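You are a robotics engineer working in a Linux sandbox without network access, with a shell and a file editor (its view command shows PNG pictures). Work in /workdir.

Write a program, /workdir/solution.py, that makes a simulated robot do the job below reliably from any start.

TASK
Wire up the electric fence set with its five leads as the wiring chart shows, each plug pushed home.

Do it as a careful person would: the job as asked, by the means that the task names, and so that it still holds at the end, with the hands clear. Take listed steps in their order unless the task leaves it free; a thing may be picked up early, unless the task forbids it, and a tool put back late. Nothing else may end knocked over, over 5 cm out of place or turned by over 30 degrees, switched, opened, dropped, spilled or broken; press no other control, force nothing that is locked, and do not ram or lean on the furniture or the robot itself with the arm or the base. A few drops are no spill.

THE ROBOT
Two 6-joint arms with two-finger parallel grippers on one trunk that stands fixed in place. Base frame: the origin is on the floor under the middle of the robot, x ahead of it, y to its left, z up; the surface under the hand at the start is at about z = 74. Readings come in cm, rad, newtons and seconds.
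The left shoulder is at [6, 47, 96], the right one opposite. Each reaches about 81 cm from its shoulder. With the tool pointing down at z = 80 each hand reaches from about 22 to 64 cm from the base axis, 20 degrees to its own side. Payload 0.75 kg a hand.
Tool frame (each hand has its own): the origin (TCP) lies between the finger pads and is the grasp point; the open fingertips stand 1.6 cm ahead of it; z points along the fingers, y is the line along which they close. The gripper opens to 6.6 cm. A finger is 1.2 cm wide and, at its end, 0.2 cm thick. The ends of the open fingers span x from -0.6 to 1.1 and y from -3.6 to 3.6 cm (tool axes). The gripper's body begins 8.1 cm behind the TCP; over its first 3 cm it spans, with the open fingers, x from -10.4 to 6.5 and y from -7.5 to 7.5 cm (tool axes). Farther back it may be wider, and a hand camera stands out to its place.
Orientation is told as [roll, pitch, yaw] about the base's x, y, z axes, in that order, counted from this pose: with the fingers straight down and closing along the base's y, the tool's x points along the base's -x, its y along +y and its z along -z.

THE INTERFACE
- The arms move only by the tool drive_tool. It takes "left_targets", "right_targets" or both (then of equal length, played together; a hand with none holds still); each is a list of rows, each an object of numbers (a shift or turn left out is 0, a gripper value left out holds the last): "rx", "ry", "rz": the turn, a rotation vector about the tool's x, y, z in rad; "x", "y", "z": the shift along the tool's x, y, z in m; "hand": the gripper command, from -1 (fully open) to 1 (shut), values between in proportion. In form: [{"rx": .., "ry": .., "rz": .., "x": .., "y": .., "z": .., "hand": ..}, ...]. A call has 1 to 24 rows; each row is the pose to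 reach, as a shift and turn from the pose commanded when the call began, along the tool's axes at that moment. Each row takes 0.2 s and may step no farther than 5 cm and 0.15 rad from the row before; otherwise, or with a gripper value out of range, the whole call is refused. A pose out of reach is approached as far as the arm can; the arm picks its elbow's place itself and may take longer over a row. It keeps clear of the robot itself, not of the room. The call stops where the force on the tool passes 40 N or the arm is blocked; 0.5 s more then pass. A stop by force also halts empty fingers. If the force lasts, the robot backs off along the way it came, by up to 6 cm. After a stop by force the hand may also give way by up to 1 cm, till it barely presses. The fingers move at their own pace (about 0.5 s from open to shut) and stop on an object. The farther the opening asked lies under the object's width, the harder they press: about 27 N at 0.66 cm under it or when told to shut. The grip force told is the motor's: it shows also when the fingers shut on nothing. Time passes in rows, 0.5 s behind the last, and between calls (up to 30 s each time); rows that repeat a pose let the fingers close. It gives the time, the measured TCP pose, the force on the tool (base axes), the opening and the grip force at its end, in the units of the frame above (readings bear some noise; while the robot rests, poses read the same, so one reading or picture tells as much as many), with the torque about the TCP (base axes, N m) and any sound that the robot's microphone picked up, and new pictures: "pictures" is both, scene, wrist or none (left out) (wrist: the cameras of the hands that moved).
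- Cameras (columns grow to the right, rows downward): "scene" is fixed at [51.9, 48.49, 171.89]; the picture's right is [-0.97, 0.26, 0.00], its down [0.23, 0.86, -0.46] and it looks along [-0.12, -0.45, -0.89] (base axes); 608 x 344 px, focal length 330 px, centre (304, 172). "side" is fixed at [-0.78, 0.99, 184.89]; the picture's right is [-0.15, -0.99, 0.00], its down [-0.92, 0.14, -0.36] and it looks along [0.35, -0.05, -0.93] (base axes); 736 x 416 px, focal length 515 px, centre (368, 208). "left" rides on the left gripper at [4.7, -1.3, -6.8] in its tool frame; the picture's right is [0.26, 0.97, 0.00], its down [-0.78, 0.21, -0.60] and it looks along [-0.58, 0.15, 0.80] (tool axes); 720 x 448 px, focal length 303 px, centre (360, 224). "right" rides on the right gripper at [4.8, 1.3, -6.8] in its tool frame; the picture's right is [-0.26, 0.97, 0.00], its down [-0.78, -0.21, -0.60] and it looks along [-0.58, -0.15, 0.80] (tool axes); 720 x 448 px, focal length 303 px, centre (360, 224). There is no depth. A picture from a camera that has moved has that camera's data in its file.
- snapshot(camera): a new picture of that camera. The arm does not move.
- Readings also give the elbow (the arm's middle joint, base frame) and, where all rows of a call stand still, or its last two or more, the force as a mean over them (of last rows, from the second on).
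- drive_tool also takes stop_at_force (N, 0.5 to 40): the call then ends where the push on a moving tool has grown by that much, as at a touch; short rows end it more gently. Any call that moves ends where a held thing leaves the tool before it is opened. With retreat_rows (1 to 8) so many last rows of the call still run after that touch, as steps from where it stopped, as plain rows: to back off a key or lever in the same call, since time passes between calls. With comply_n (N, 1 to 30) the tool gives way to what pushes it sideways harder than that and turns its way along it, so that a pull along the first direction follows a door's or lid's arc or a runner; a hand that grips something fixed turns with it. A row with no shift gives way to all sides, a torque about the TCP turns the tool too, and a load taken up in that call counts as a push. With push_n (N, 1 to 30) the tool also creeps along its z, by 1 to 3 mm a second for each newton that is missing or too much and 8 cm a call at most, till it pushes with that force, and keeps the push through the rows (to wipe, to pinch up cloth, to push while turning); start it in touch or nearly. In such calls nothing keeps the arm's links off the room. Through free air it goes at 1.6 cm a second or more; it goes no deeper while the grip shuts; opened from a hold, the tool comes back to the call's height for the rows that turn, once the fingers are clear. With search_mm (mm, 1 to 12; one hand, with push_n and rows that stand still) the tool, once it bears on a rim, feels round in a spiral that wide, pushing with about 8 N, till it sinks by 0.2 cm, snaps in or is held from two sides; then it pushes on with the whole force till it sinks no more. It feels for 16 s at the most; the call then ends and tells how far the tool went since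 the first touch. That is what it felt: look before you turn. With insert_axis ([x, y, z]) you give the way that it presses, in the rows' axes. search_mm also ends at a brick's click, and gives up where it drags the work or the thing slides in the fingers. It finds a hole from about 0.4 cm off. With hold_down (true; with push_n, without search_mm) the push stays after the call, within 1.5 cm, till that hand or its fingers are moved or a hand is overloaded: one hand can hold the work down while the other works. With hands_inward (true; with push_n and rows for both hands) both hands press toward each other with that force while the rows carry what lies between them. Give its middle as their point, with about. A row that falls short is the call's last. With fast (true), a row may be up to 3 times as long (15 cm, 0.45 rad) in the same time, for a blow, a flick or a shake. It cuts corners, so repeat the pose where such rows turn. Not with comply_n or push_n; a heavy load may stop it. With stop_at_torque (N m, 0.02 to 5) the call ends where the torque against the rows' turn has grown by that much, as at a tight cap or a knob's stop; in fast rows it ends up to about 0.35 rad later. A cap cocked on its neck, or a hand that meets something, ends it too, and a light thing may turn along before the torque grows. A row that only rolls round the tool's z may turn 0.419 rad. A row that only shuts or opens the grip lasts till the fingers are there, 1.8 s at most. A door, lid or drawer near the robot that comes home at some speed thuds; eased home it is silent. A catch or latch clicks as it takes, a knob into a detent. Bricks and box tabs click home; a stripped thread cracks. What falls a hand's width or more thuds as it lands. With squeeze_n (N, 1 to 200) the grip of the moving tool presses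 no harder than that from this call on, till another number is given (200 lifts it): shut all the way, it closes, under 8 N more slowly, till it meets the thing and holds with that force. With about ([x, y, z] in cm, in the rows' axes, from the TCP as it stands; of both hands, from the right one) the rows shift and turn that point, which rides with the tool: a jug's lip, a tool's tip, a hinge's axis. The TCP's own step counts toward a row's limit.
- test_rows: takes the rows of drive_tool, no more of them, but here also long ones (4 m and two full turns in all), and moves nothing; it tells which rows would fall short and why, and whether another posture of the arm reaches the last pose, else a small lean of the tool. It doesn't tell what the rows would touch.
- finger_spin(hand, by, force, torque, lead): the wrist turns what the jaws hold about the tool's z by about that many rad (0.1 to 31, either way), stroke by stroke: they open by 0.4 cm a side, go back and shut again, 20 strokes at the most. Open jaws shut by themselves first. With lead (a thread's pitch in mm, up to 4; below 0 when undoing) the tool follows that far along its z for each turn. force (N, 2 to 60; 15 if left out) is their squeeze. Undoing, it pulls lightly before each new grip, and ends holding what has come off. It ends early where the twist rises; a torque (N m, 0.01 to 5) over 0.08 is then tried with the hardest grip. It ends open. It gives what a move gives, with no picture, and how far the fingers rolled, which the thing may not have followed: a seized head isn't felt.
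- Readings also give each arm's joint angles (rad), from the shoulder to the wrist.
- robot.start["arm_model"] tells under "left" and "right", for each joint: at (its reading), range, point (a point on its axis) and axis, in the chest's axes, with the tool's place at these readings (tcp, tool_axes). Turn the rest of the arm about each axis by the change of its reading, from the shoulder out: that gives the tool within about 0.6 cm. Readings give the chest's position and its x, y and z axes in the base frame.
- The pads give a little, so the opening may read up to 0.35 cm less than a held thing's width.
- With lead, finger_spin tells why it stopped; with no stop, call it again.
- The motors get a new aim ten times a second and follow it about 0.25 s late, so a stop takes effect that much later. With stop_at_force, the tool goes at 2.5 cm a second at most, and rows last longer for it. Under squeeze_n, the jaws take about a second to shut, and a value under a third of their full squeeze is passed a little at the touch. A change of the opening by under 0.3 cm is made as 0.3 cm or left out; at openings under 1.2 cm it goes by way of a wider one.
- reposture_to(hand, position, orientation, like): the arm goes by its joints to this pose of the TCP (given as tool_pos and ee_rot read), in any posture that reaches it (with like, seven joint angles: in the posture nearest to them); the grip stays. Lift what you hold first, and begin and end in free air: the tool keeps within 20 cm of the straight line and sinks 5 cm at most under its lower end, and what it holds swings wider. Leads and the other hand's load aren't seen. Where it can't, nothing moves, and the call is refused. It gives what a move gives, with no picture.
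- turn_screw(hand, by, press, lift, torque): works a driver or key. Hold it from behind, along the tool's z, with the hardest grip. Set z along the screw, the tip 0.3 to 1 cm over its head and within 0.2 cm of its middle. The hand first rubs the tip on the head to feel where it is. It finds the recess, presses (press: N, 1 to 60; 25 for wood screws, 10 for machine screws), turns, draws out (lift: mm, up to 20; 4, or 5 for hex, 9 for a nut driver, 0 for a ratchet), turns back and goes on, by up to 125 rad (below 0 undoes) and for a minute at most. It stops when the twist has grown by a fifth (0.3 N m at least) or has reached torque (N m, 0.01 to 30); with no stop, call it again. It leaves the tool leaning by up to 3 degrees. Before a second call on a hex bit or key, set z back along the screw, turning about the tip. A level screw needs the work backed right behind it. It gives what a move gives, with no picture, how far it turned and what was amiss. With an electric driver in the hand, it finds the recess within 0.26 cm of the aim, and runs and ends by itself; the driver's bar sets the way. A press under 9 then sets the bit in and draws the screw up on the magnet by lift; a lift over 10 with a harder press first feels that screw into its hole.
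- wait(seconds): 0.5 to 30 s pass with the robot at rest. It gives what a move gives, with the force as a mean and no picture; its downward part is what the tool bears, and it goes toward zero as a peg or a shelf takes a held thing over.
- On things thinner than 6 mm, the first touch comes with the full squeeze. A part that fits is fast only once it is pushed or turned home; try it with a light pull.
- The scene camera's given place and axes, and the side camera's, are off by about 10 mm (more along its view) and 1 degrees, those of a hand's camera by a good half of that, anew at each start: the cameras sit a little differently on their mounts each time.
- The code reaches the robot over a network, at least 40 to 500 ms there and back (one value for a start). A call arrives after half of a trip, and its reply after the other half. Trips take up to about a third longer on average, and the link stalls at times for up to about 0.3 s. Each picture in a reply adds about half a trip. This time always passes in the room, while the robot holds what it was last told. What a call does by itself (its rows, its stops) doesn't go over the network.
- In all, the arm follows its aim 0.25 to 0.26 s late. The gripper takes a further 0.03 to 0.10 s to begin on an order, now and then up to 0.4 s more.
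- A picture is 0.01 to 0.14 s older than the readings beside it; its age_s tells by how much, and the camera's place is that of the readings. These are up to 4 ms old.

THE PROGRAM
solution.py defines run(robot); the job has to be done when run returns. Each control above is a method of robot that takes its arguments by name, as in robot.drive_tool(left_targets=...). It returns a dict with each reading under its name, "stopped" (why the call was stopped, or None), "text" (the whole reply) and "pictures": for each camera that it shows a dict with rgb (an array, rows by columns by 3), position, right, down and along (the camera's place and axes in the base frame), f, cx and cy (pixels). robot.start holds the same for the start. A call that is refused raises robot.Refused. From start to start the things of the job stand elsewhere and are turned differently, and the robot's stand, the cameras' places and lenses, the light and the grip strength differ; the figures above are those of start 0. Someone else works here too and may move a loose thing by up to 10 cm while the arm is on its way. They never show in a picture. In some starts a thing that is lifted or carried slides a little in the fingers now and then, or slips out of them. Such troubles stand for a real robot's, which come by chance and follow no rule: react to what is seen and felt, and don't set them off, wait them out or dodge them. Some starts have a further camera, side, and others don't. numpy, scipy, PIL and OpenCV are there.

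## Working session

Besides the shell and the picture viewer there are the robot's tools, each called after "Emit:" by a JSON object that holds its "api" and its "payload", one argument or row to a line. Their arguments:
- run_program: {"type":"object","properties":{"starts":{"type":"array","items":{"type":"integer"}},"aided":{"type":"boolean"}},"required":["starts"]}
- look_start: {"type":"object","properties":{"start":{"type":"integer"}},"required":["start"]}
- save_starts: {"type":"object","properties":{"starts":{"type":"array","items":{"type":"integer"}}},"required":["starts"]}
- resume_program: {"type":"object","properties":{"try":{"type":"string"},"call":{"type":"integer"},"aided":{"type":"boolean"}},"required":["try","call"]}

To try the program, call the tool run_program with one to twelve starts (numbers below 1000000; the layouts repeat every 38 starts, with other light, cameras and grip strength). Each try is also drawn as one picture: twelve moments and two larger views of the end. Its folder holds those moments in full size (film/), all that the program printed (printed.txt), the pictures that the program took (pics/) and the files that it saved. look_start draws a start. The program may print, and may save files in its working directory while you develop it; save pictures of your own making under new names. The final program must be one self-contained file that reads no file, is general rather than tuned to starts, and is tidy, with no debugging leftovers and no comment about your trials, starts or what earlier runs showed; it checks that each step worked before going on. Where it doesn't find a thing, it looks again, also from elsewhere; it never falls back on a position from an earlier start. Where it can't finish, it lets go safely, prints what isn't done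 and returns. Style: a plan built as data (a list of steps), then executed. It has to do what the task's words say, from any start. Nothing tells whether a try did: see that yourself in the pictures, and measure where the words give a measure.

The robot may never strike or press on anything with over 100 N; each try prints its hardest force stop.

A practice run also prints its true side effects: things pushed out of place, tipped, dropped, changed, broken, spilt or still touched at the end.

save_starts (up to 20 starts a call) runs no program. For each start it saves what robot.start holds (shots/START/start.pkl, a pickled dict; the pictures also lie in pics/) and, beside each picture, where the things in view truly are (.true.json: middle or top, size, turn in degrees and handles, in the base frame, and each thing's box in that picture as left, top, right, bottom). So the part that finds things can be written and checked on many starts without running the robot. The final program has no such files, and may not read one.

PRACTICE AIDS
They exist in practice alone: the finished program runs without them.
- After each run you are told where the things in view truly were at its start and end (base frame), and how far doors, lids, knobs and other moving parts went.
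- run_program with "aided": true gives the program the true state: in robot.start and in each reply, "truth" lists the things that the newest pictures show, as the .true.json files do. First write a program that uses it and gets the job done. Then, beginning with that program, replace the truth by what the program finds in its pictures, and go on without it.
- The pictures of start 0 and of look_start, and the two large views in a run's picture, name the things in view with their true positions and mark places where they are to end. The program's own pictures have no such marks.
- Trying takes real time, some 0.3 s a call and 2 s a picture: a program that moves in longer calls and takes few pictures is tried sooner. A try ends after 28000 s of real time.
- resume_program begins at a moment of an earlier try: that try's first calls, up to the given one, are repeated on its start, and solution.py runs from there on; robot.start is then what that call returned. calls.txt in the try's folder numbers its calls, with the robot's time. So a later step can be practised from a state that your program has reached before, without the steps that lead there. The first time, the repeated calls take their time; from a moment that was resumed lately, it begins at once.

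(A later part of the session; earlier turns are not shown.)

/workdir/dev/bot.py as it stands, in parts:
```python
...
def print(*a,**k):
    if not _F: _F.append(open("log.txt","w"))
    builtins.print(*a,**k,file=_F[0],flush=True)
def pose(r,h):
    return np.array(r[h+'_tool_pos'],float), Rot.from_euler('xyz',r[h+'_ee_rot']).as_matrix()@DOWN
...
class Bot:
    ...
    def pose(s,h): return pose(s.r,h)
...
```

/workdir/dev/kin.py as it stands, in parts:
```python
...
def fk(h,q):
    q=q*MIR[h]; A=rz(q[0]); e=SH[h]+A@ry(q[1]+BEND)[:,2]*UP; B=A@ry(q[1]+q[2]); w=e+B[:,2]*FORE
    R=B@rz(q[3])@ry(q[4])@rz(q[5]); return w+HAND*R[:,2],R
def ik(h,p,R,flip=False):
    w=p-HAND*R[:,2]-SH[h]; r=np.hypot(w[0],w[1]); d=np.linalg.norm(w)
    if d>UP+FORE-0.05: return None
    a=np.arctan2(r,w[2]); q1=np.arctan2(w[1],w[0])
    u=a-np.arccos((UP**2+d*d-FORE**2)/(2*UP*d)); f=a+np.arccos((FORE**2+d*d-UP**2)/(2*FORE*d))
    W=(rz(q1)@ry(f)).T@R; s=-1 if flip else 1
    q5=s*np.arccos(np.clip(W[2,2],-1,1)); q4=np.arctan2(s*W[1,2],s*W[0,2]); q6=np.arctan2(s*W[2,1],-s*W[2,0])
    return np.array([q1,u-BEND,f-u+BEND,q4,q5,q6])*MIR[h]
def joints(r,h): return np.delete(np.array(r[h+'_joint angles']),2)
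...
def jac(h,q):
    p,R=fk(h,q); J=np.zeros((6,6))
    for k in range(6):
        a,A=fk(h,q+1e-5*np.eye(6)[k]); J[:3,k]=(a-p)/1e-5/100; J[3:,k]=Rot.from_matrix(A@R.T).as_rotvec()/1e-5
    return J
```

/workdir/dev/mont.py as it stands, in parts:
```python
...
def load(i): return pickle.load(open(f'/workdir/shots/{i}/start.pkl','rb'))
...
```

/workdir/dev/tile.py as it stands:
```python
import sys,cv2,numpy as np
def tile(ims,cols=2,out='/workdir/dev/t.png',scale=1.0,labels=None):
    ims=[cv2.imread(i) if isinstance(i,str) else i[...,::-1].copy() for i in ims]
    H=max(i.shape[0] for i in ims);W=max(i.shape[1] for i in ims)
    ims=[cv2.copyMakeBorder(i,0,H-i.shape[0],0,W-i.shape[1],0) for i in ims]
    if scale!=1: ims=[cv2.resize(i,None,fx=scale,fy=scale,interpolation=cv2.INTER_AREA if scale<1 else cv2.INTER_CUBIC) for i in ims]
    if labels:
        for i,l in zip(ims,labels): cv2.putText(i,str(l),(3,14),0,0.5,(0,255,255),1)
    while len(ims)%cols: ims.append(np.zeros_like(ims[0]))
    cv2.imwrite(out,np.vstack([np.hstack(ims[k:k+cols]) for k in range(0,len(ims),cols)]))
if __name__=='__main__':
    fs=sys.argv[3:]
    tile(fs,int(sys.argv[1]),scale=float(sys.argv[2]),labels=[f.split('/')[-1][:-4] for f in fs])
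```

View /workdir/start0/pics/000_scene.png

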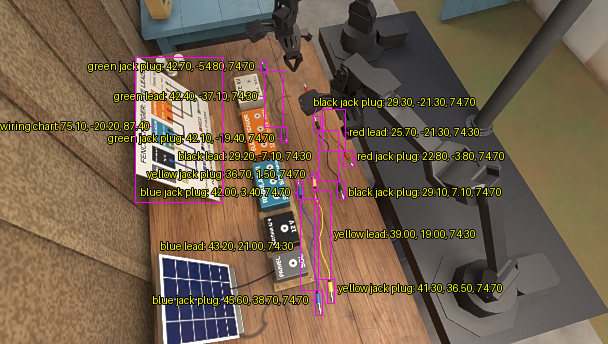

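View /workdir/start0/pics/000_side.png

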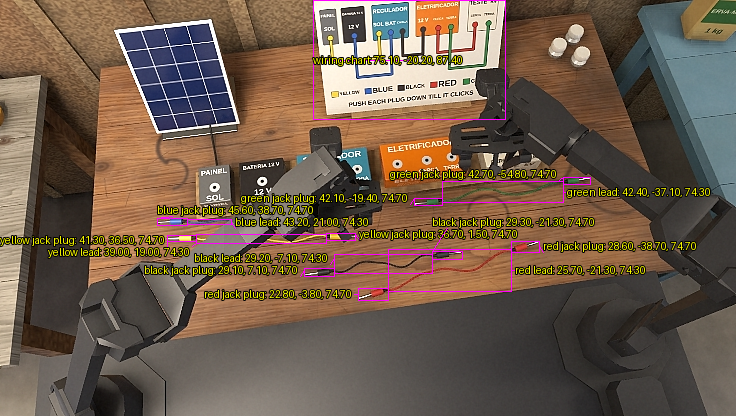

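```bash
cd /workdir; ls runs/005_start0/pics runs/010_start0/pics | grep png | tr '\n' ' '; cat runs/005_start0/calls.txt | cut -c1-200; cat runs/010_start0/log.txt | cut -c1-330
```

```text
000_left.png 000_right.png 000_scene.png 000_side.png 001_left.png 002_left.png 005_left.png 005_scene.png 009_left.png 012_left.png 013_left.png 014_left.png 017_left.png 017_scene.png 019_left.png 019_scene.png 020_side.png 022_left.png 022_scene.png 023_left.png 025_left.png 026_left.png 030_left.png 031_left.png 035_left.png 036_left.png 040_left.png 041_left.png 043_left.png 044_left.png 045_left.png 046_left.png 048_left.png 049_left.png 050_left.png 1 4.4 s drive_tool
2 5.7 s drive_tool
3 6.6 s drive_tool
4 7.4 s drive_tool
5 8.4 s drive_tool
6 9.6 s drive_tool
7 10.8 s drive_tool
8 12.0 s drive_tool
9 13.3 s drive_tool
10 14.6 s drive_tool
11 16.2 s drive_tool
12 17.7 s drive_tool
13 23.3 s drive_tool
14 25.1 s drive_tool
15 26.4 s drive_tool
16 27.2 s drive_tool
17 27.5 s snapshot
[1] t=28.8 real=4.6 left n=4 cmd=[48.18 27.46 84.26] err=[ 0.29 -0.29  0.65] rot=[-0.58 -0.69  0.06] F=[2.7, -0.1, 2.6] w=1.26 g=27.1 q=[ 0.65  0.38  2.19 -2.02  0.58  2.5 ] stop=None
      fine err [-0.13 -0.13 -0.29] [ 0.46 -0.01 -0.26]
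      T [49.9, 27.4, 84.2] 2 -79.0
OFF [0.15, 0]
[2] t=29.9 real=2.5 left n=2 cmd=[48.99 27.   84.08] err=[-0.33 -0.11  0.23] rot=[-0.02 -0.15 -0.3 ] F=[-4.0, 3.6, 1.8] w=1.26 g=27.1 q=[ 0.65  0.4   2.18 -2.04  0.58  2.52] stop=None
      fine err [-0.11 -0.18 -0.3 ] [ 0.1   0.17 -0.49]
[3] t=30.9 real=3.4 left n=2 cmd=[49.13 27.17 85.56] err=[-0.49  0.07 -1.28] rot=[ 1.16  1.49 -0.06] F=[-1.0, 0.8, -4.2] w=1.26 g=26.9 q=[ 0.65  0.4   2.18 -2.01  0.59  2.5 ] stop=None
      fine err [-0.13  0.17 -0.33] [0.53 0.51 0.58]
      T [50.0, 27.5, 83.5] 1 -78.0
[4] t=32.8 real=6.1 left n=6 cmd=[48.8  27.33 82.17] err=[ 0.4  -0.21  1.76] rot=[-0.49 -2.2  -0.07] F=[-5.4, 3.8, 15.1] w=1.26 g=27.2 q=[ 0.65  0.43  2.18 -2.11  0.63  2.6 ] stop=None
      fine err [0.43 0.05 1.12] [ 0.13 -2.01  0.02]
      T [50.5, 27.3, 83.3] 8 -81.0
[5] t=34.3 real=3.9 left n=4 cmd=[48.54 27.03 85.05] err=[-0.05  0.08 -0.85] rot=[0.73 0.45 0.23] F=[4.7, -2.2, -4.5] w=1.26 g=26.9 q=[ 0.65  0.4   2.19 -2.02  0.58  2.51] stop=None
      fine err [-0.28  0.04 -0.41] [0.3  0.57 0.19]
OFF [-0.25, 0]
[6] t=35.3 real=1.9 left n=2 cmd=[48.27 26.99 85.31] err=[-0.09 -0.03 -1.09] rot=[0.62 1.24 0.1 ] F=[5.2, -3.1, -3.8] w=1.26 g=27.1 q=[ 0.66  0.4   2.2  -2.03  0.59  2.52] stop=None
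      fine err [-0.19 -0.11 -0.39] [ 0.4   0.28 -0.24]
[7] t=36.4 real=2.6 left n=2 cmd=[48.69 26.95 85.47] err=[-0.57  0.13 -1.26] rot=[ 0.96  1.41 -0.03] F=[-0.5, 0.4, -3.6] w=1.26 g=27.5 q=[ 0.66  0.39  2.2  -2.01  0.58  2.52] stop=None
      fine err [-0.25  0.01 -0.4 ] [-0.    0.8   0.17]
      T [49.4, 27.3, 83.5] 5 -81.0
[8] t=38.2 real=4.7 left n=6 cmd=[48.68 27.12 82.43] err=[ 0.29 -0.19  1.54] rot=[-0.36 -1.66 -0.18] F=[-4.1, 4.2, 14.5] w=1.28 g=26.8 q=[ 0.65  0.43  2.18 -2.1   0.63  2.6 ] stop=None
      fine err [ 0.6  -0.14  1.16] [-0.06 -1.89 -0.09]
      T [50.2, 27.1, 83.4] 14 -82.0
[9] t=39.7 real=3.8 left n=4 cmd=[48.05 27.03 84.97] err=[-0.04  0.06 -0.89] rot=[0.52 0.68 0.34] F=[3.6, -2.7, -5.7] w=1.26 g=26.7 q=[ 0.66  0.39  2.2  -2.01  0.58  2.51] stop=None
      fine err [-0.36  0.02 -0.53] [0.17 0.91 0.23]
OFF [0, 0.25]
[10] t=40.8 real=2.8 left n=2 cmd=[49.12 26.96 85.69] err=[-0.66  0.08 -1.33] rot=[ 1.19  1.41 -0.09] F=[-2.7, 1.0, -3.4] w=1.26 g=27.4 q=[ 0.65  0.39  2.19 -2.04  0.58  2.52] stop=None
      fine err [-0.16 -0.28 -0.25] [ 0.    0.28 -0.4 ]
[11] t=41.8 real=3.5 left n=2 cmd=[48.78 27.65 85.38] err=[-0.28 -0.31 -1.04] rot=[ 0.32  1.33 -0.45] F=[3.3, -2.0, -4.6] w=1.26 g=27.4 q=[ 0.65  0.39  2.19 -2.03  0.58  2.52] stop=None
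      fine err [-0.12  0.02 -0.27] [0.07 0.51 0.32]
      T [49.7, 27.5, 83.7] 16 -82.0
[12] t=43.7 real=5.9 left n=6 cmd=[48.67 27.56 82.19] err=[ 0.37 -0.26  1.53] rot=[-0.71 -1.66  0.01] F=[-1.9, 3.3, 13.4] w=1.28 g=26.8 q=[ 0.64  0.43  2.19 -2.12  0.62  2.61] stop=None
      fine err [ 0.42 -0.02  0.91] [-0.13 -1.49  0.1 ]
      T [50.2, 27.5, 83.2] 23 -83.0
[13] t=45.2 real=3.1 left n=4 cmd=[48.3  27.29 84.97] err=[-0.04  0.   -0.9 ] rot=[0.45 0.57 0.12] F=[4.2, -2.5, -6.1] w=1.26 g=27.1 q=[ 0.65  0.4   2.2  -2.04  0.58  2.53] stop=None
      fine err [-0.36 -0.03 -0.54] [0.1  0.8  0.03]
OFF [0, 0]
[14] t=46.2 real=2.3 left n=2 cmd=[49.05 26.85 85.78] err=[-0.5   0.22 -1.3 ] rot=[0.89 1.71 0.15] F=[0.3, -0.5, -3.5] w=1.26 g=27.0 q=[ 0.65  0.4   2.18 -2.01  0.59  2.5 ] stop=None
      fine err [-0.07  0.   -0.13] [0.16 0.28 0.58]
[15] t=47.2 real=3.9 left n=2 cmd=[48.54 27.14 85.1 ] err=[-0.15 -0.12 -0.81] rot=[0.44 0.78 0.38] F=[4.3, -4.3, -4.2] w=1.26 g=27.0 q=[ 0.65  0.4   2.19 -2.02  0.58  2.52] stop=None
      fine err [-0.23 -0.05 -0.32] [-0.07  0.57  0.08]
      T [49.6, 27.2, 83.7] 25 -83.0
[16] t=49.1 real=6.1 left n=6 cmd=[48.93 27.12 82.43] err=[ 0.11 -0.2   1.04] rot=[-0.39 -0.86 -0.11] F=[-3.2, 4.3, 10.3] w=1.26 g=27.3 q=[ 0.65  0.44  2.18 -2.1   0.62  2.6 ] stop=None
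      fine err [ 0.42 -0.15  0.66] [-0.1  -1.09 -0.03]
      T [50.2, 27.1, 83.0] 34 -85.0
[17] t=50.4 real=4.0 left n=3 cmd=[48.2  27.35 81.09] err=[ 1.01 -0.39  2.19] rot=[-1.32 -2.98  0.  ] F=[5.4, 0.5, 12.5] w=1.26 g=27.1 q=[ 0.65  0.46  2.18 -2.15  0.64  2.64] stop=None
      fine err [ 0.59 -0.11  1.27] [-0.35 -2.3  -0.24]
      T [50.4, 27.1, 82.8] 38 -85.0
[18] t=51.7 real=3.7 left n=3 cmd=[48.1  27.19 80.43] err=[ 1.14 -0.16  2.81] rot=[-1.11 -3.77  0.35] F=[3.1, 3.8, 16.0] w=1.26 g=27.2 q=[ 0.65  0.46  2.18 -2.14  0.64  2.65] stop=None
      fine err [ 0.62 -0.04  1.73] [-1.13 -2.21  0.82]
      T [50.4, 27.1, 82.8] 39 -85.0
[19] t=53.0 real=3.2 left n=3 cmd=[47.96 27.11 79.96] err=[ 0.78 -0.28  1.48] rot=[-1.09 -2.08  0.34] F=[5.2, -0.7, 8.0] w=1.26 g=27.2 q=[ 0.65  0.5   2.18 -2.17  0.64  2.68] stop=None
      fine err [ 0.12 -0.24  0.33] [-0.36 -0.58 -0.4 ]
      T [49.9, 26.9, 81.2] 76 -90.0
[20] t=54.3 real=3.2 left n=3 cmd=[48.64 27.41 80.08] err=[ 0.1  -0.55  1.33] rot=[-0.5  -1.45 -0.76] F=[-10.5, 3.9, 14.2] w=1.26 g=27.1 q=[ 0.66  0.5   2.18 -2.16  0.66  2.69] stop=None
      fine err [ 0.12 -0.21  0.7 ] [-0.51 -1.1   0.33]
      T [49.8, 27.0, 81.2] 76 -89.0
[21] t=55.6 real=3.8 left n=3 cmd=[48.68 27.02 79.63] err=[ 0.27 -0.26  1.77] rot=[-0.84 -2.01  0.53] F=[-13.2, 8.3, 19.9] w=1.26 g=27.0 q=[ 0.65  0.51  2.17 -2.17  0.65  2.7 ] stop=None
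      fine err [ 0.33 -0.31  1.09] [-0.76 -1.33  0.24]
      T [50.0, 26.9, 81.2] 76 -89.0
[22] t=56.9 real=3.6 left n=3 cmd=[48.15 27.5  78.84] err=[ 0.87 -0.78  2.54] rot=[-1.81 -3.02  0.35] F=[-9.4, 3.3, 21.6] w=1.26 g=26.9 q=[ 0.65  0.51  2.17 -2.19  0.66  2.72] stop=None
      fine err [ 0.4  -0.35  1.47] [-1.04 -1.74  0.15]
      T [50.1, 26.8, 81.2] 76 -89.0
[23] t=57.8 real=2.5 left n=3 cmd=[49.02 26.72 81.38] err=[0.1  0.43 0.03] rot=[ 0.07 -0.17  0.9 ] F=[-5.3, 2.1, 3.9] w=2.92 g=0.2 q=[ 0.65  0.51  2.17 -2.18  0.67  2.72] stop=stopped in row 2 (left hand): the force on the tool passed its limit at 40 N (the readings are from after the stop); the commanded pose is now the measure
      ['stops so far: 1, the hardest at 40 N', 'stopped in row 2 (left hand): the force on the tool passed its limit at 40 N (the readings are from after the stop); the commanded pose is now the measured one']
      T [50.3, 27.9, 80.9] 90 -106.0
```

```bash
cd /workdir; python dev/tile.py 2 1 runs/005_start0/pics/002_left.png runs/005_start0/pics/009_left.png runs/005_start0/pics/014_left.png runs/010_start0/pics/017_left.png runs/010_start0/pics/019_left.png runs/010_start0/pics/022_left.png
```

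```text
[ WARN:0@0.037] global loadsave.cpp:275 findDecoder imread_('runs/010_start0/pics/017_left.png'): can't open/read file: check file path/integrity
[ WARN:0@0.037] global loadsave.cpp:275 findDecoder imread_('runs/010_start0/pics/019_left.png'): can't open/read file: check file path/integrity
Traceback (most recent call last):
  File "/workdir/dev/tile.py", line 13, in <module>
    tile(fs,int(sys.argv[1]),scale=float(sys.argv[2]),labels=[f.split('/')[-1][:-4] for f in fs])
    ~~~~^^^^^^^^^^^^^^^^^^^^^^^^^^^^^^^^^^^^^^^^^^^^^^^^^^^^^^^^^^^^^^^^^^^^^^^^^^^^^^^^^^^^^^^^^
  File "/workdir/dev/tile.py", line 4, in tile
    H=max(i.shape[0] for i in ims);W=max(i.shape[1] for i in ims)
  File "/workdir/dev/tile.py", line 4, in <genexpr>
    H=max(i.shape[0] for i in ims);W=max(i.shape[1] for i in ims)
          ^^^^^^^
AttributeError: 'NoneType' object has no attribute 'shape'
```

View /workdir/dev/t.png

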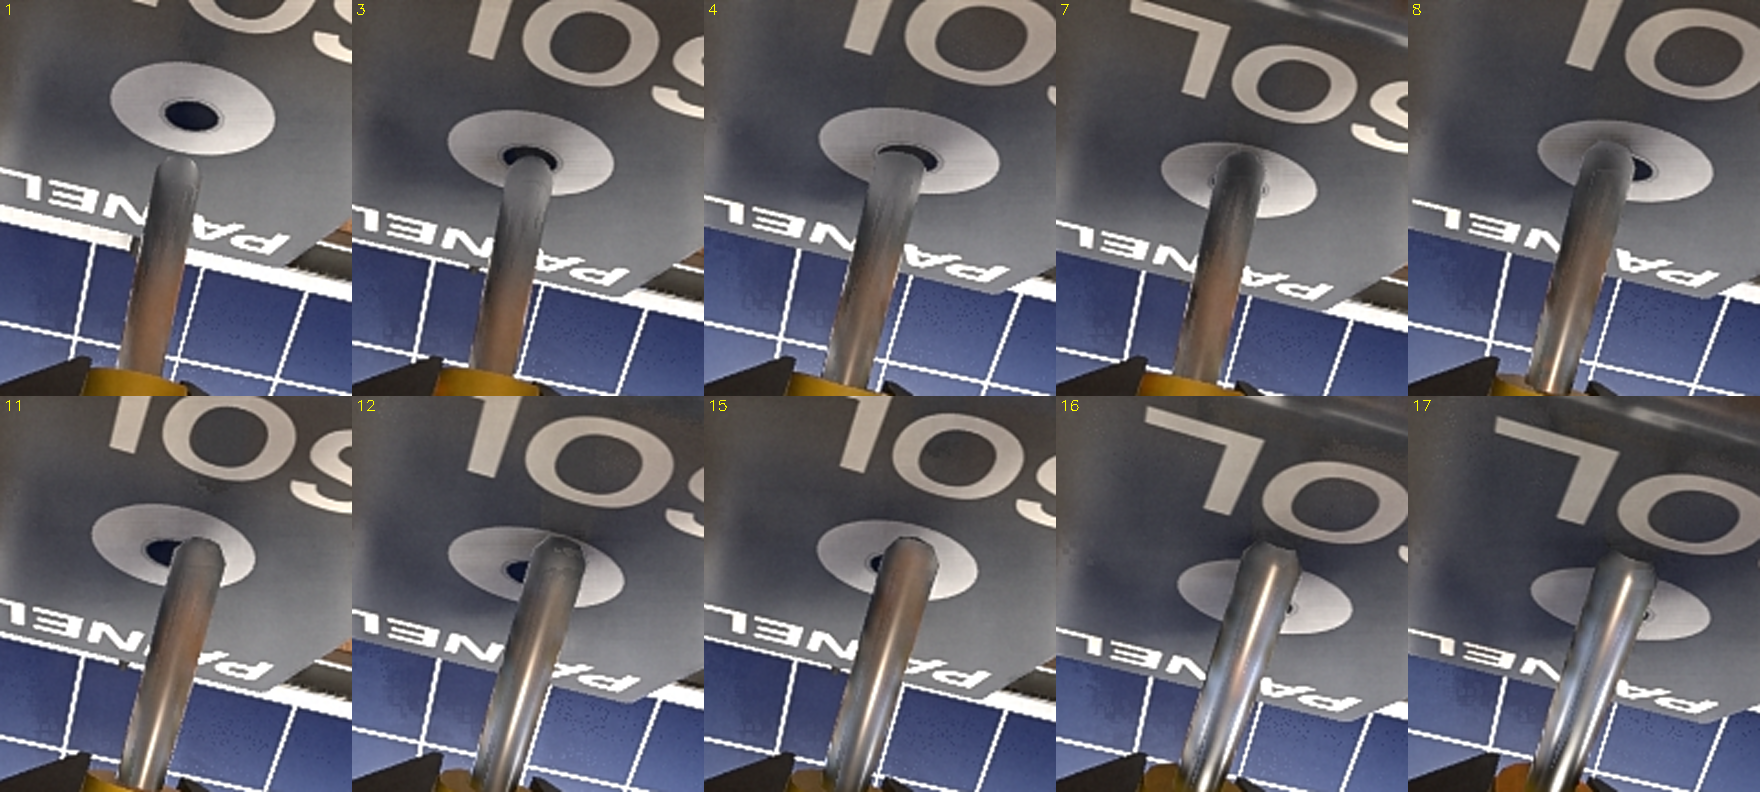

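```bash
cd /workdir; ls runs/005_start0/pics runs/010_start0/pics runs/006_start0/pics| grep -v json | tr '\n' ' '; python dev/tile.py 2 1 runs/005_start0/pics/002_left.png runs/005_start0/pics/005_left.png runs/005_start0/pics/009_left.png runs/005_start0/pics/013_left.png runs/005_start0/pics/014_left.png runs/010_start0/pics/023_left.png
```

```text
runs/005_start0/pics: 000_left.png 000_right.png 000_scene.png 000_side.png 001_left.png 002_left.png 005_left.png 005_scene.png 009_left.png 012_left.png 013_left.png 014_left.png 017_left.png 017_scene.png 019_left.png 019_scene.png 020_side.png  runs/006_start0/pics: 021_left.png 021_scene.png 022_left.png 023_left.png 024_left.png 026_left.png 027_left.png 027_scene.png 028_side.png  runs/010_start0/pics: 022_left.png 022_scene.png 023_left.png 025_left.png 026_left.png 030_left.png 031_left.png 035_left.png 036_left.png 040_left.png 041_left.png 043_left.png 044_left.png 045_left.png 046_left.png 048_left.png 049_left.png 050_left.png 
```

View /workdir/dev/t.png

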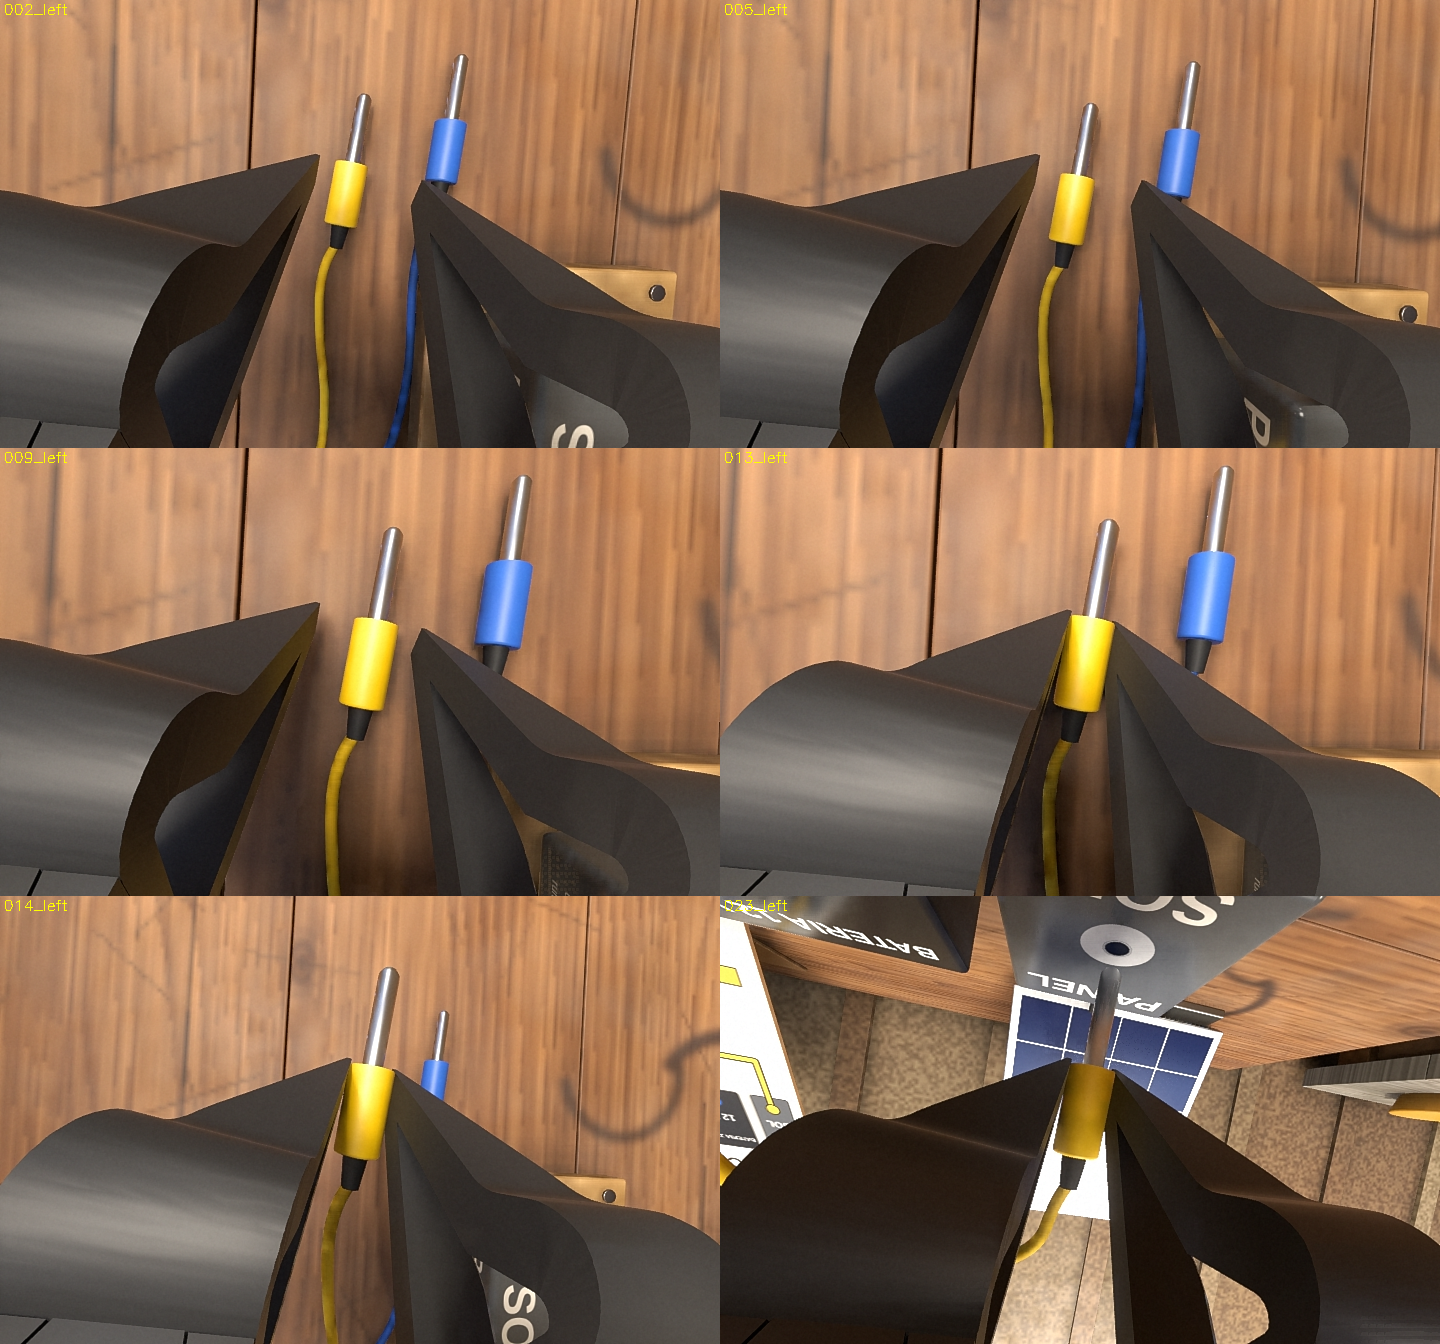

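```bash
cd /workdir; cat > dev/b1.py <<'E'
import sys; sys.path.insert(0,'/workdir/dev')
from kin import *; from bot import pose
import pickle
np.set_printoptions(precision=1,suppress=True,linewidth=200)
for run in sys.argv[1:]:
    L=pickle.load(open(f'runs/{run}/log.pkl','rb'))
    q0=None
    for h,r,c in L:
        if c is None: continue
        qc=ik(h,*c,True); qm=joints(r,h); qp=ik(h,*pose(r,h),True)
        if q0 is None: q0=qc
        tau=jac(h,qm).T@np.r_[r[h+'_wrist_force'],r[h+'_ft_torque']]
        print('c',(qc-q0)*1e3,'c-m',(qc-qm)*1e3,'p-m',(qp-qm)*1e3,'tau',np.round(-tau*10),(pose(r,h)[0]-fk(h,q0)[0])*10)
E
python dev/b1.py 011_start3
```

```text
c [0. 0. 0. 0. 0. 0.] c-m [  2.4  20.2 -14.7   3.2  -6.9  -8.7] p-m [ 1.  -2.6  2.2 -0.1 -1.3  1.2] tau [ 10.   3. -16.  -5.   8.   0.] [-1.6  2.8  5.7]
c [ 0.  0.  0.  0. -0. -0.] c-m [  2.4  20.2 -11.7  -2.8  -3.9  -6.7] p-m [ 1.6 -1.2  2.7 -2.1 -1.8  1.8] tau [ 14.   7. -13.  -4.  10.   0.] [-1.5  2.9  5.7]
c [2.5 5.  5.  5.  5.  5. ] c-m [ 2.9 16.2 -6.7  2.2  3.1 -1.7] p-m [ 0.7 -1.4  0.6  1.1 -0.1 -0.2] tau [  7.   1. -13.  -4.   5.   0.] [-1.9  2.6  1.7]
c [ 5. 10. 10. 10. 10. 10.] c-m [ 1.4 14.2  0.3  2.2  4.1 -3.7] p-m [ 0.3 -3.   3.  -0.4 -2.7 -0.2] tau [1. 7. 3. 1. 4. 0.] [-3.6  1.6 -1.6]
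c [ 7.5 15.  15.  15.  15.  15. ] c-m [ 0.9 14.2  3.3  0.2  8.1 -2.7] p-m [ 0.5 -2.   1.4 -1.8 -1.5  1.1] tau [-3.  9.  5.  2.  2.  0.] [-5.3  0.9 -5.5]
c [10. 20. 20. 20. 20. 20.] c-m [  3.4  15.2   0.3   9.2   4.1 -14.7] p-m [ 0.9 -2.   0.8 -0.2 -2.6  0.9] tau [-0.  7.  8.  3.  2.  0.] [ -6.9   1.3 -10.3]
c [12.5 25.  25.  25.  25.  25. ] c-m [ 0.9 13.2  5.3 -1.8  7.1 -2.7] p-m [ 1.  -1.8  2.6 -1.7 -1.6  1.9] tau [ 5.  6. -2. -0.  4.  0.] [-10.1   1.1 -16.3]
c [15. 30. 30. 30. 30. 30.] c-m [ 3.4 16.2  6.3  3.2  3.1 -4.7] p-m [ 1.7 -2.6  1.3  1.5 -2.4  0.6] tau [-7. 14. 15.  5.  0.  0.] [-11.4   0.6 -18.9]
c [12.5 25.  25.  25.  25.  25. ] c-m [ 0.9 11.2  1.3 -3.8 -1.9  1.3] p-m [ 1.6 -2.6  2.2  1.7 -1.5  0.2] tau [ 1.  5. -1. -0.  2. -0.] [-11.7   0.9 -19.5]
c [10. 20. 20. 20. 20. 20.] c-m [-0.6  6.2 -3.7 -1.8 -4.9 -3.7] p-m [ 0.9 -2.3  3.6 -2.2 -1.3  5.2] tau [ 3.  2. -4. -2.  2. -0.] [-10.6   1.2 -18.7]
c [ 7.5 15.  15.  15.  15.  15. ] c-m [-1.1  1.2 -4.7 -6.8 -7.9  3.3] p-m [ 1.3 -2.5  3.2 -0.3 -0.6  1.4] tau [  8.  -6. -17.  -6.   4.   0.] [ -9.4   1.  -17.3]
c [ 5. 10. 10. 10. 10. 10.] c-m [-3.6 -3.8 -9.7  1.2 -2.9 -3.7] p-m [ 1.  -2.6  1.7 -1.2 -1.7  2. ] tau [ 3. -8. -6. -3. -2. -0.] [ -7.7   1.2 -14.1]
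c [2.5 5.  5.  5.  5.  5. ] c-m [-2.1 -8.8 -7.7 -2.8 -0.9 -6.7] p-m [ 2.2 -2.6  2.9  0.6 -2.6  1.8] tau [  3.  -4. -10.  -4.   1.  -0.] [ -5.5   2.1 -11.6]
c [ 0.  0.  0.  0. -0. -0.] c-m [ -3.6 -11.8  -9.7  -7.8  -5.9  -1.7] p-m [-0.6 -0.5  1.9 -2.5 -1.3  3. ] tau [  3. -18. -15.  -6.  -3.   0.] [ -3.5   2.  -10.2]
c [-2.5 -5.  -5.  -5.  -5.  -5. ] c-m [ -2.1 -16.8  -9.7  -5.8  -8.9  -1.7] p-m [-0.1 -2.4  2.1  0.6 -1.6  0.7] tau [ -2. -13. -12.  -5.  -3.  -1.] [-1.2  2.  -7.1]
c [ -5. -10. -10. -10. -10. -10.] c-m [ -2.6 -21.8  -7.7  -5.8   2.1  -2.7] p-m [ 0.4 -2.5  2.8 -3.5  0.4  3.6] tau [  3. -17. -17.  -7.  -2.  -0.] [ 1.4  2.4 -2.6]
c [ -7.5 -15.  -15.  -15.  -15.  -15. ] c-m [ -2.1 -24.8  -5.7 -10.8  -0.9   4.3] p-m [ 0.5 -3.2  1.8 -1.4  0.1  1.5] tau [  0. -22. -18.  -7.  -4.  -0.] [3.6 2.  1.2]
c [-10. -20. -20. -20. -20. -20.] c-m [ -2.6 -22.8  -8.7  -8.8  -4.9   1.3] p-m [ 1.5 -1.3  1.6  1.1 -3.2  0.5] tau [ -1. -19. -14.  -6.  -5.  -0.] [4.8 2.  5.4]
c [-12.5 -25.  -25.  -25.  -25.  -25. ] c-m [ -2.1 -20.8 -13.7  -4.8  -7.9  -3.7] p-m [-0.1 -2.   1.6 -1.5 -0.2  2.4] tau [ -5. -18. -11.  -5.  -6.  -0.] [ 7.1  2.3 10.5]
c [-15. -30. -30. -30. -30. -30.] c-m [ -2.6 -22.8  -9.7  -5.8  -5.9  -5.7] p-m [ 0.8 -3.4  4.2 -1.4 -0.3  1.6] tau [ -0. -17.  -8.  -4.  -6.  -0.] [ 8.9  1.9 15.9]
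c [-10. -20. -20. -20. -20. -20.] c-m [  2.4 -10.8   0.3   4.2   1.1  -2.7] p-m [ 1.1 -1.2  2.6  1.  -0.7  0.8] tau [ -9. -11.   7.   3.  -8.   0.] [ 8.8  1.2 15.8]
c [ -5. -10. -10. -10. -10. -10.] c-m [-1.6 -0.8  8.3  1.2  7.1 -6.7] p-m [-0.3 -1.3  2.3 -1.9 -0.5  1. ] tau [-3.  1. 10.  4. -2.  0.] [ 5.2 -1.1 13.6]
c [ 0.  0.  0.  0. -0. -0.] c-m [ 0.4  9.2  4.3  1.2  7.1 -4.7] p-m [ 0.7 -1.6  1.6  1.6 -0.7  1.1] tau [-5.  8. 11.  5. -1.  0.] [0.8 0.2 6.9]
c [1. 2. 2. 2. 2. 2.] c-m [-0.6 11.2  3.3  1.2  9.1 -6.7] p-m [ 0.7 -0.9  2.4 -1.4  0.   3. ] tau [ 1.  8. 11.  4.  1.  0.] [-0.4  0.2  5.4]
c [2. 4. 4. 4. 4. 4.] c-m [ 0.4 11.2  5.3  0.2  0.1 -4.7] p-m [ 1.  -3.3  2.7  0.  -2.2  2.3] tau [-3. 10. 10.  4.  1. -0.] [-1.2 -0.9  4.1]
c [3. 6. 6. 6. 6. 6.] c-m [ 1.4 13.2  7.3  2.2  0.1 -2.7] p-m [ 0.6 -3.4  3.1  1.3 -2.2 -0.1] tau [-1.  7. 11.  4. -0.  0.] [-1.3 -0.9  3.7]
c [4. 8. 8. 8. 8. 8.] c-m [ 2.4 14.2  9.3 -0.8  2.1  1.3] p-m [ 0.7 -1.1  3.2  0.2 -2.4  1.6] tau [ 3. 12.  6.  2.  4. -0.] [-1.6 -0.4  1.6]
c [ 5. 10. 10. 10. 10. 10.] c-m [ 0.4 14.2  9.3 -0.8  4.1  3.3] p-m [ 0.8 -0.6  2.1 -1.9 -3.4  4.4] tau [2. 7. 5. 2. 1. 0.] [-2.8 -1.1  0.2]
c [ 6. 12. 12. 12. 12. 12.] c-m [ 1.4 12.2 11.3 -2.8  6.1  3.3] p-m [ 0.4 -3.3  3.3 -3.4 -1.5  3.2] tau [3. 6. 5. 2. 1. 0.] [-3.1 -0.7 -1.3]
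c [ 7. 14. 14. 14. 14. 14.] c-m [ 2.4 14.2  9.3 -0.8 -1.9  2.3] p-m [ 0.9 -2.3  2.  -2.3 -2.1  3.4] tau [-6. 11. 12.  4. -0.  0.] [-4.2 -1.6 -3.7]
c [ 7. 14. 14. 14. 14. 14.] c-m [ 3.4 13.2  8.3 -0.8 -1.9  2.3] p-m [ 0.9 -2.4  4.8 -4.8  0.2  4.7] tau [ 0. 12. 11.  4.  2. -0.] [-4.4 -0.8 -5.3]
c [ 0.6 -1.3  6.4  1.  -5.4  3.6] c-m [ 1.  -2.1  3.7 -2.8  1.8 -0.1] p-m [ 0.3 -1.1  2.9 -2.3  0.1  2. ] tau [  4.  -6. -13.  -5.   2.   0.] [-0.5  2.7 -1. ]
c [  6.5   9.5  -7.  -12.7  -6.2   0.4] c-m [-0.1  1.7  2.2 -6.5 -1.1  3.7] p-m [ 0.3 -1.   2.8  0.1  0.3  1.4] tau [  4.  -2. -10.  -3.   2.   0.] [-1.1 -3.8 -0.1]
c [-11.6  -2.2 -12.5  -7.3  -5.4  -3.2] c-m [ -1.3 -10.    0.8  -1.2   1.7  -7.8] p-m [ 1.2 -0.8  2.3 -2.7 -1.3  4.6] tau [-1. -7.  4.  2. -5.  0.] [5.5 1.6 1.9]
c [ 2.1 10.4 -1.3 13.7 -6.7  3.5] c-m [-1.6 -1.4  8.  -4.2  0.5 -1.2] p-m [ 0.2 -2.1  0.5  1.  -1.8  0.3] tau [-1. -0.  8.  2. -4. -0.] [-0.9 -0.1 -3.3]
c [ 4.5  0.9 -7.4 -9.2 -4.6  2.2] c-m [-0.1 -8.9 -0.2 -1.1  0.6 -2.5] p-m [ 1.4 -1.3  2.  -1.5 -1.6  3. ] tau [-8. -9. -2. -1. -4. -0.] [-0.7 -3.1 -0.7]
c [-5.  -2.1 -1.6  5.4  2.1  3.6] c-m [  0.3 -11.9  -0.3   1.6  -1.7  -5.1] p-m [-0.1 -2.2  2.8  0.4 -0.   1.7] tau [ -9. -10.   5.   1.  -7.  -0.] [ 1.1  2.5 -5.1]
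c [ -3.3  -1.3   7.8  14.9 -12.6  15.1] c-m [ -0.9 -11.1   3.1  -2.9   1.6  -2.5] p-m [ 0.8 -2.7  2.1 -2.  -0.4  1.9] tau [ 0. -4. -5. -2.  1. -0.] [-0.8  6.4 -5.9]
c [ 6.7  7.8  2.6 -3.1 14.6 19.6] c-m [ 2.1 -2.   3.9 -4.  -1.3  1.9] p-m [ 1.  -2.6  2.6 -1.8 -1.1  2.1] tau [-1. -5. -4. -2. -1. -0.] [-3.  -4.  -5.4]
```

```bash
cd /workdir; cat > dev/crop.py <<'E'
import sys,cv2; sys.path.insert(0,'/workdir/dev')
from tile import tile
# crop.py cols scale x0 y0 x1 y1 files
c,s,x0,y0,x1,y1=sys.argv[1:7]; fs=sys.argv[7:]
tile([cv2.imread(f)[int(y0):int(y1),int(x0):int(x1),::-1] for f in fs],int(c),scale=float(s),labels=[f.split('/')[-1][:-4] for f in fs])
E
python dev/crop.py 3 4 320 10 460 310 runs/010_start0/pics/023_left.png runs/005_start0/pics/014_left.png runs/006_start0/pics/027_left.png
```

```text
(no output)
```

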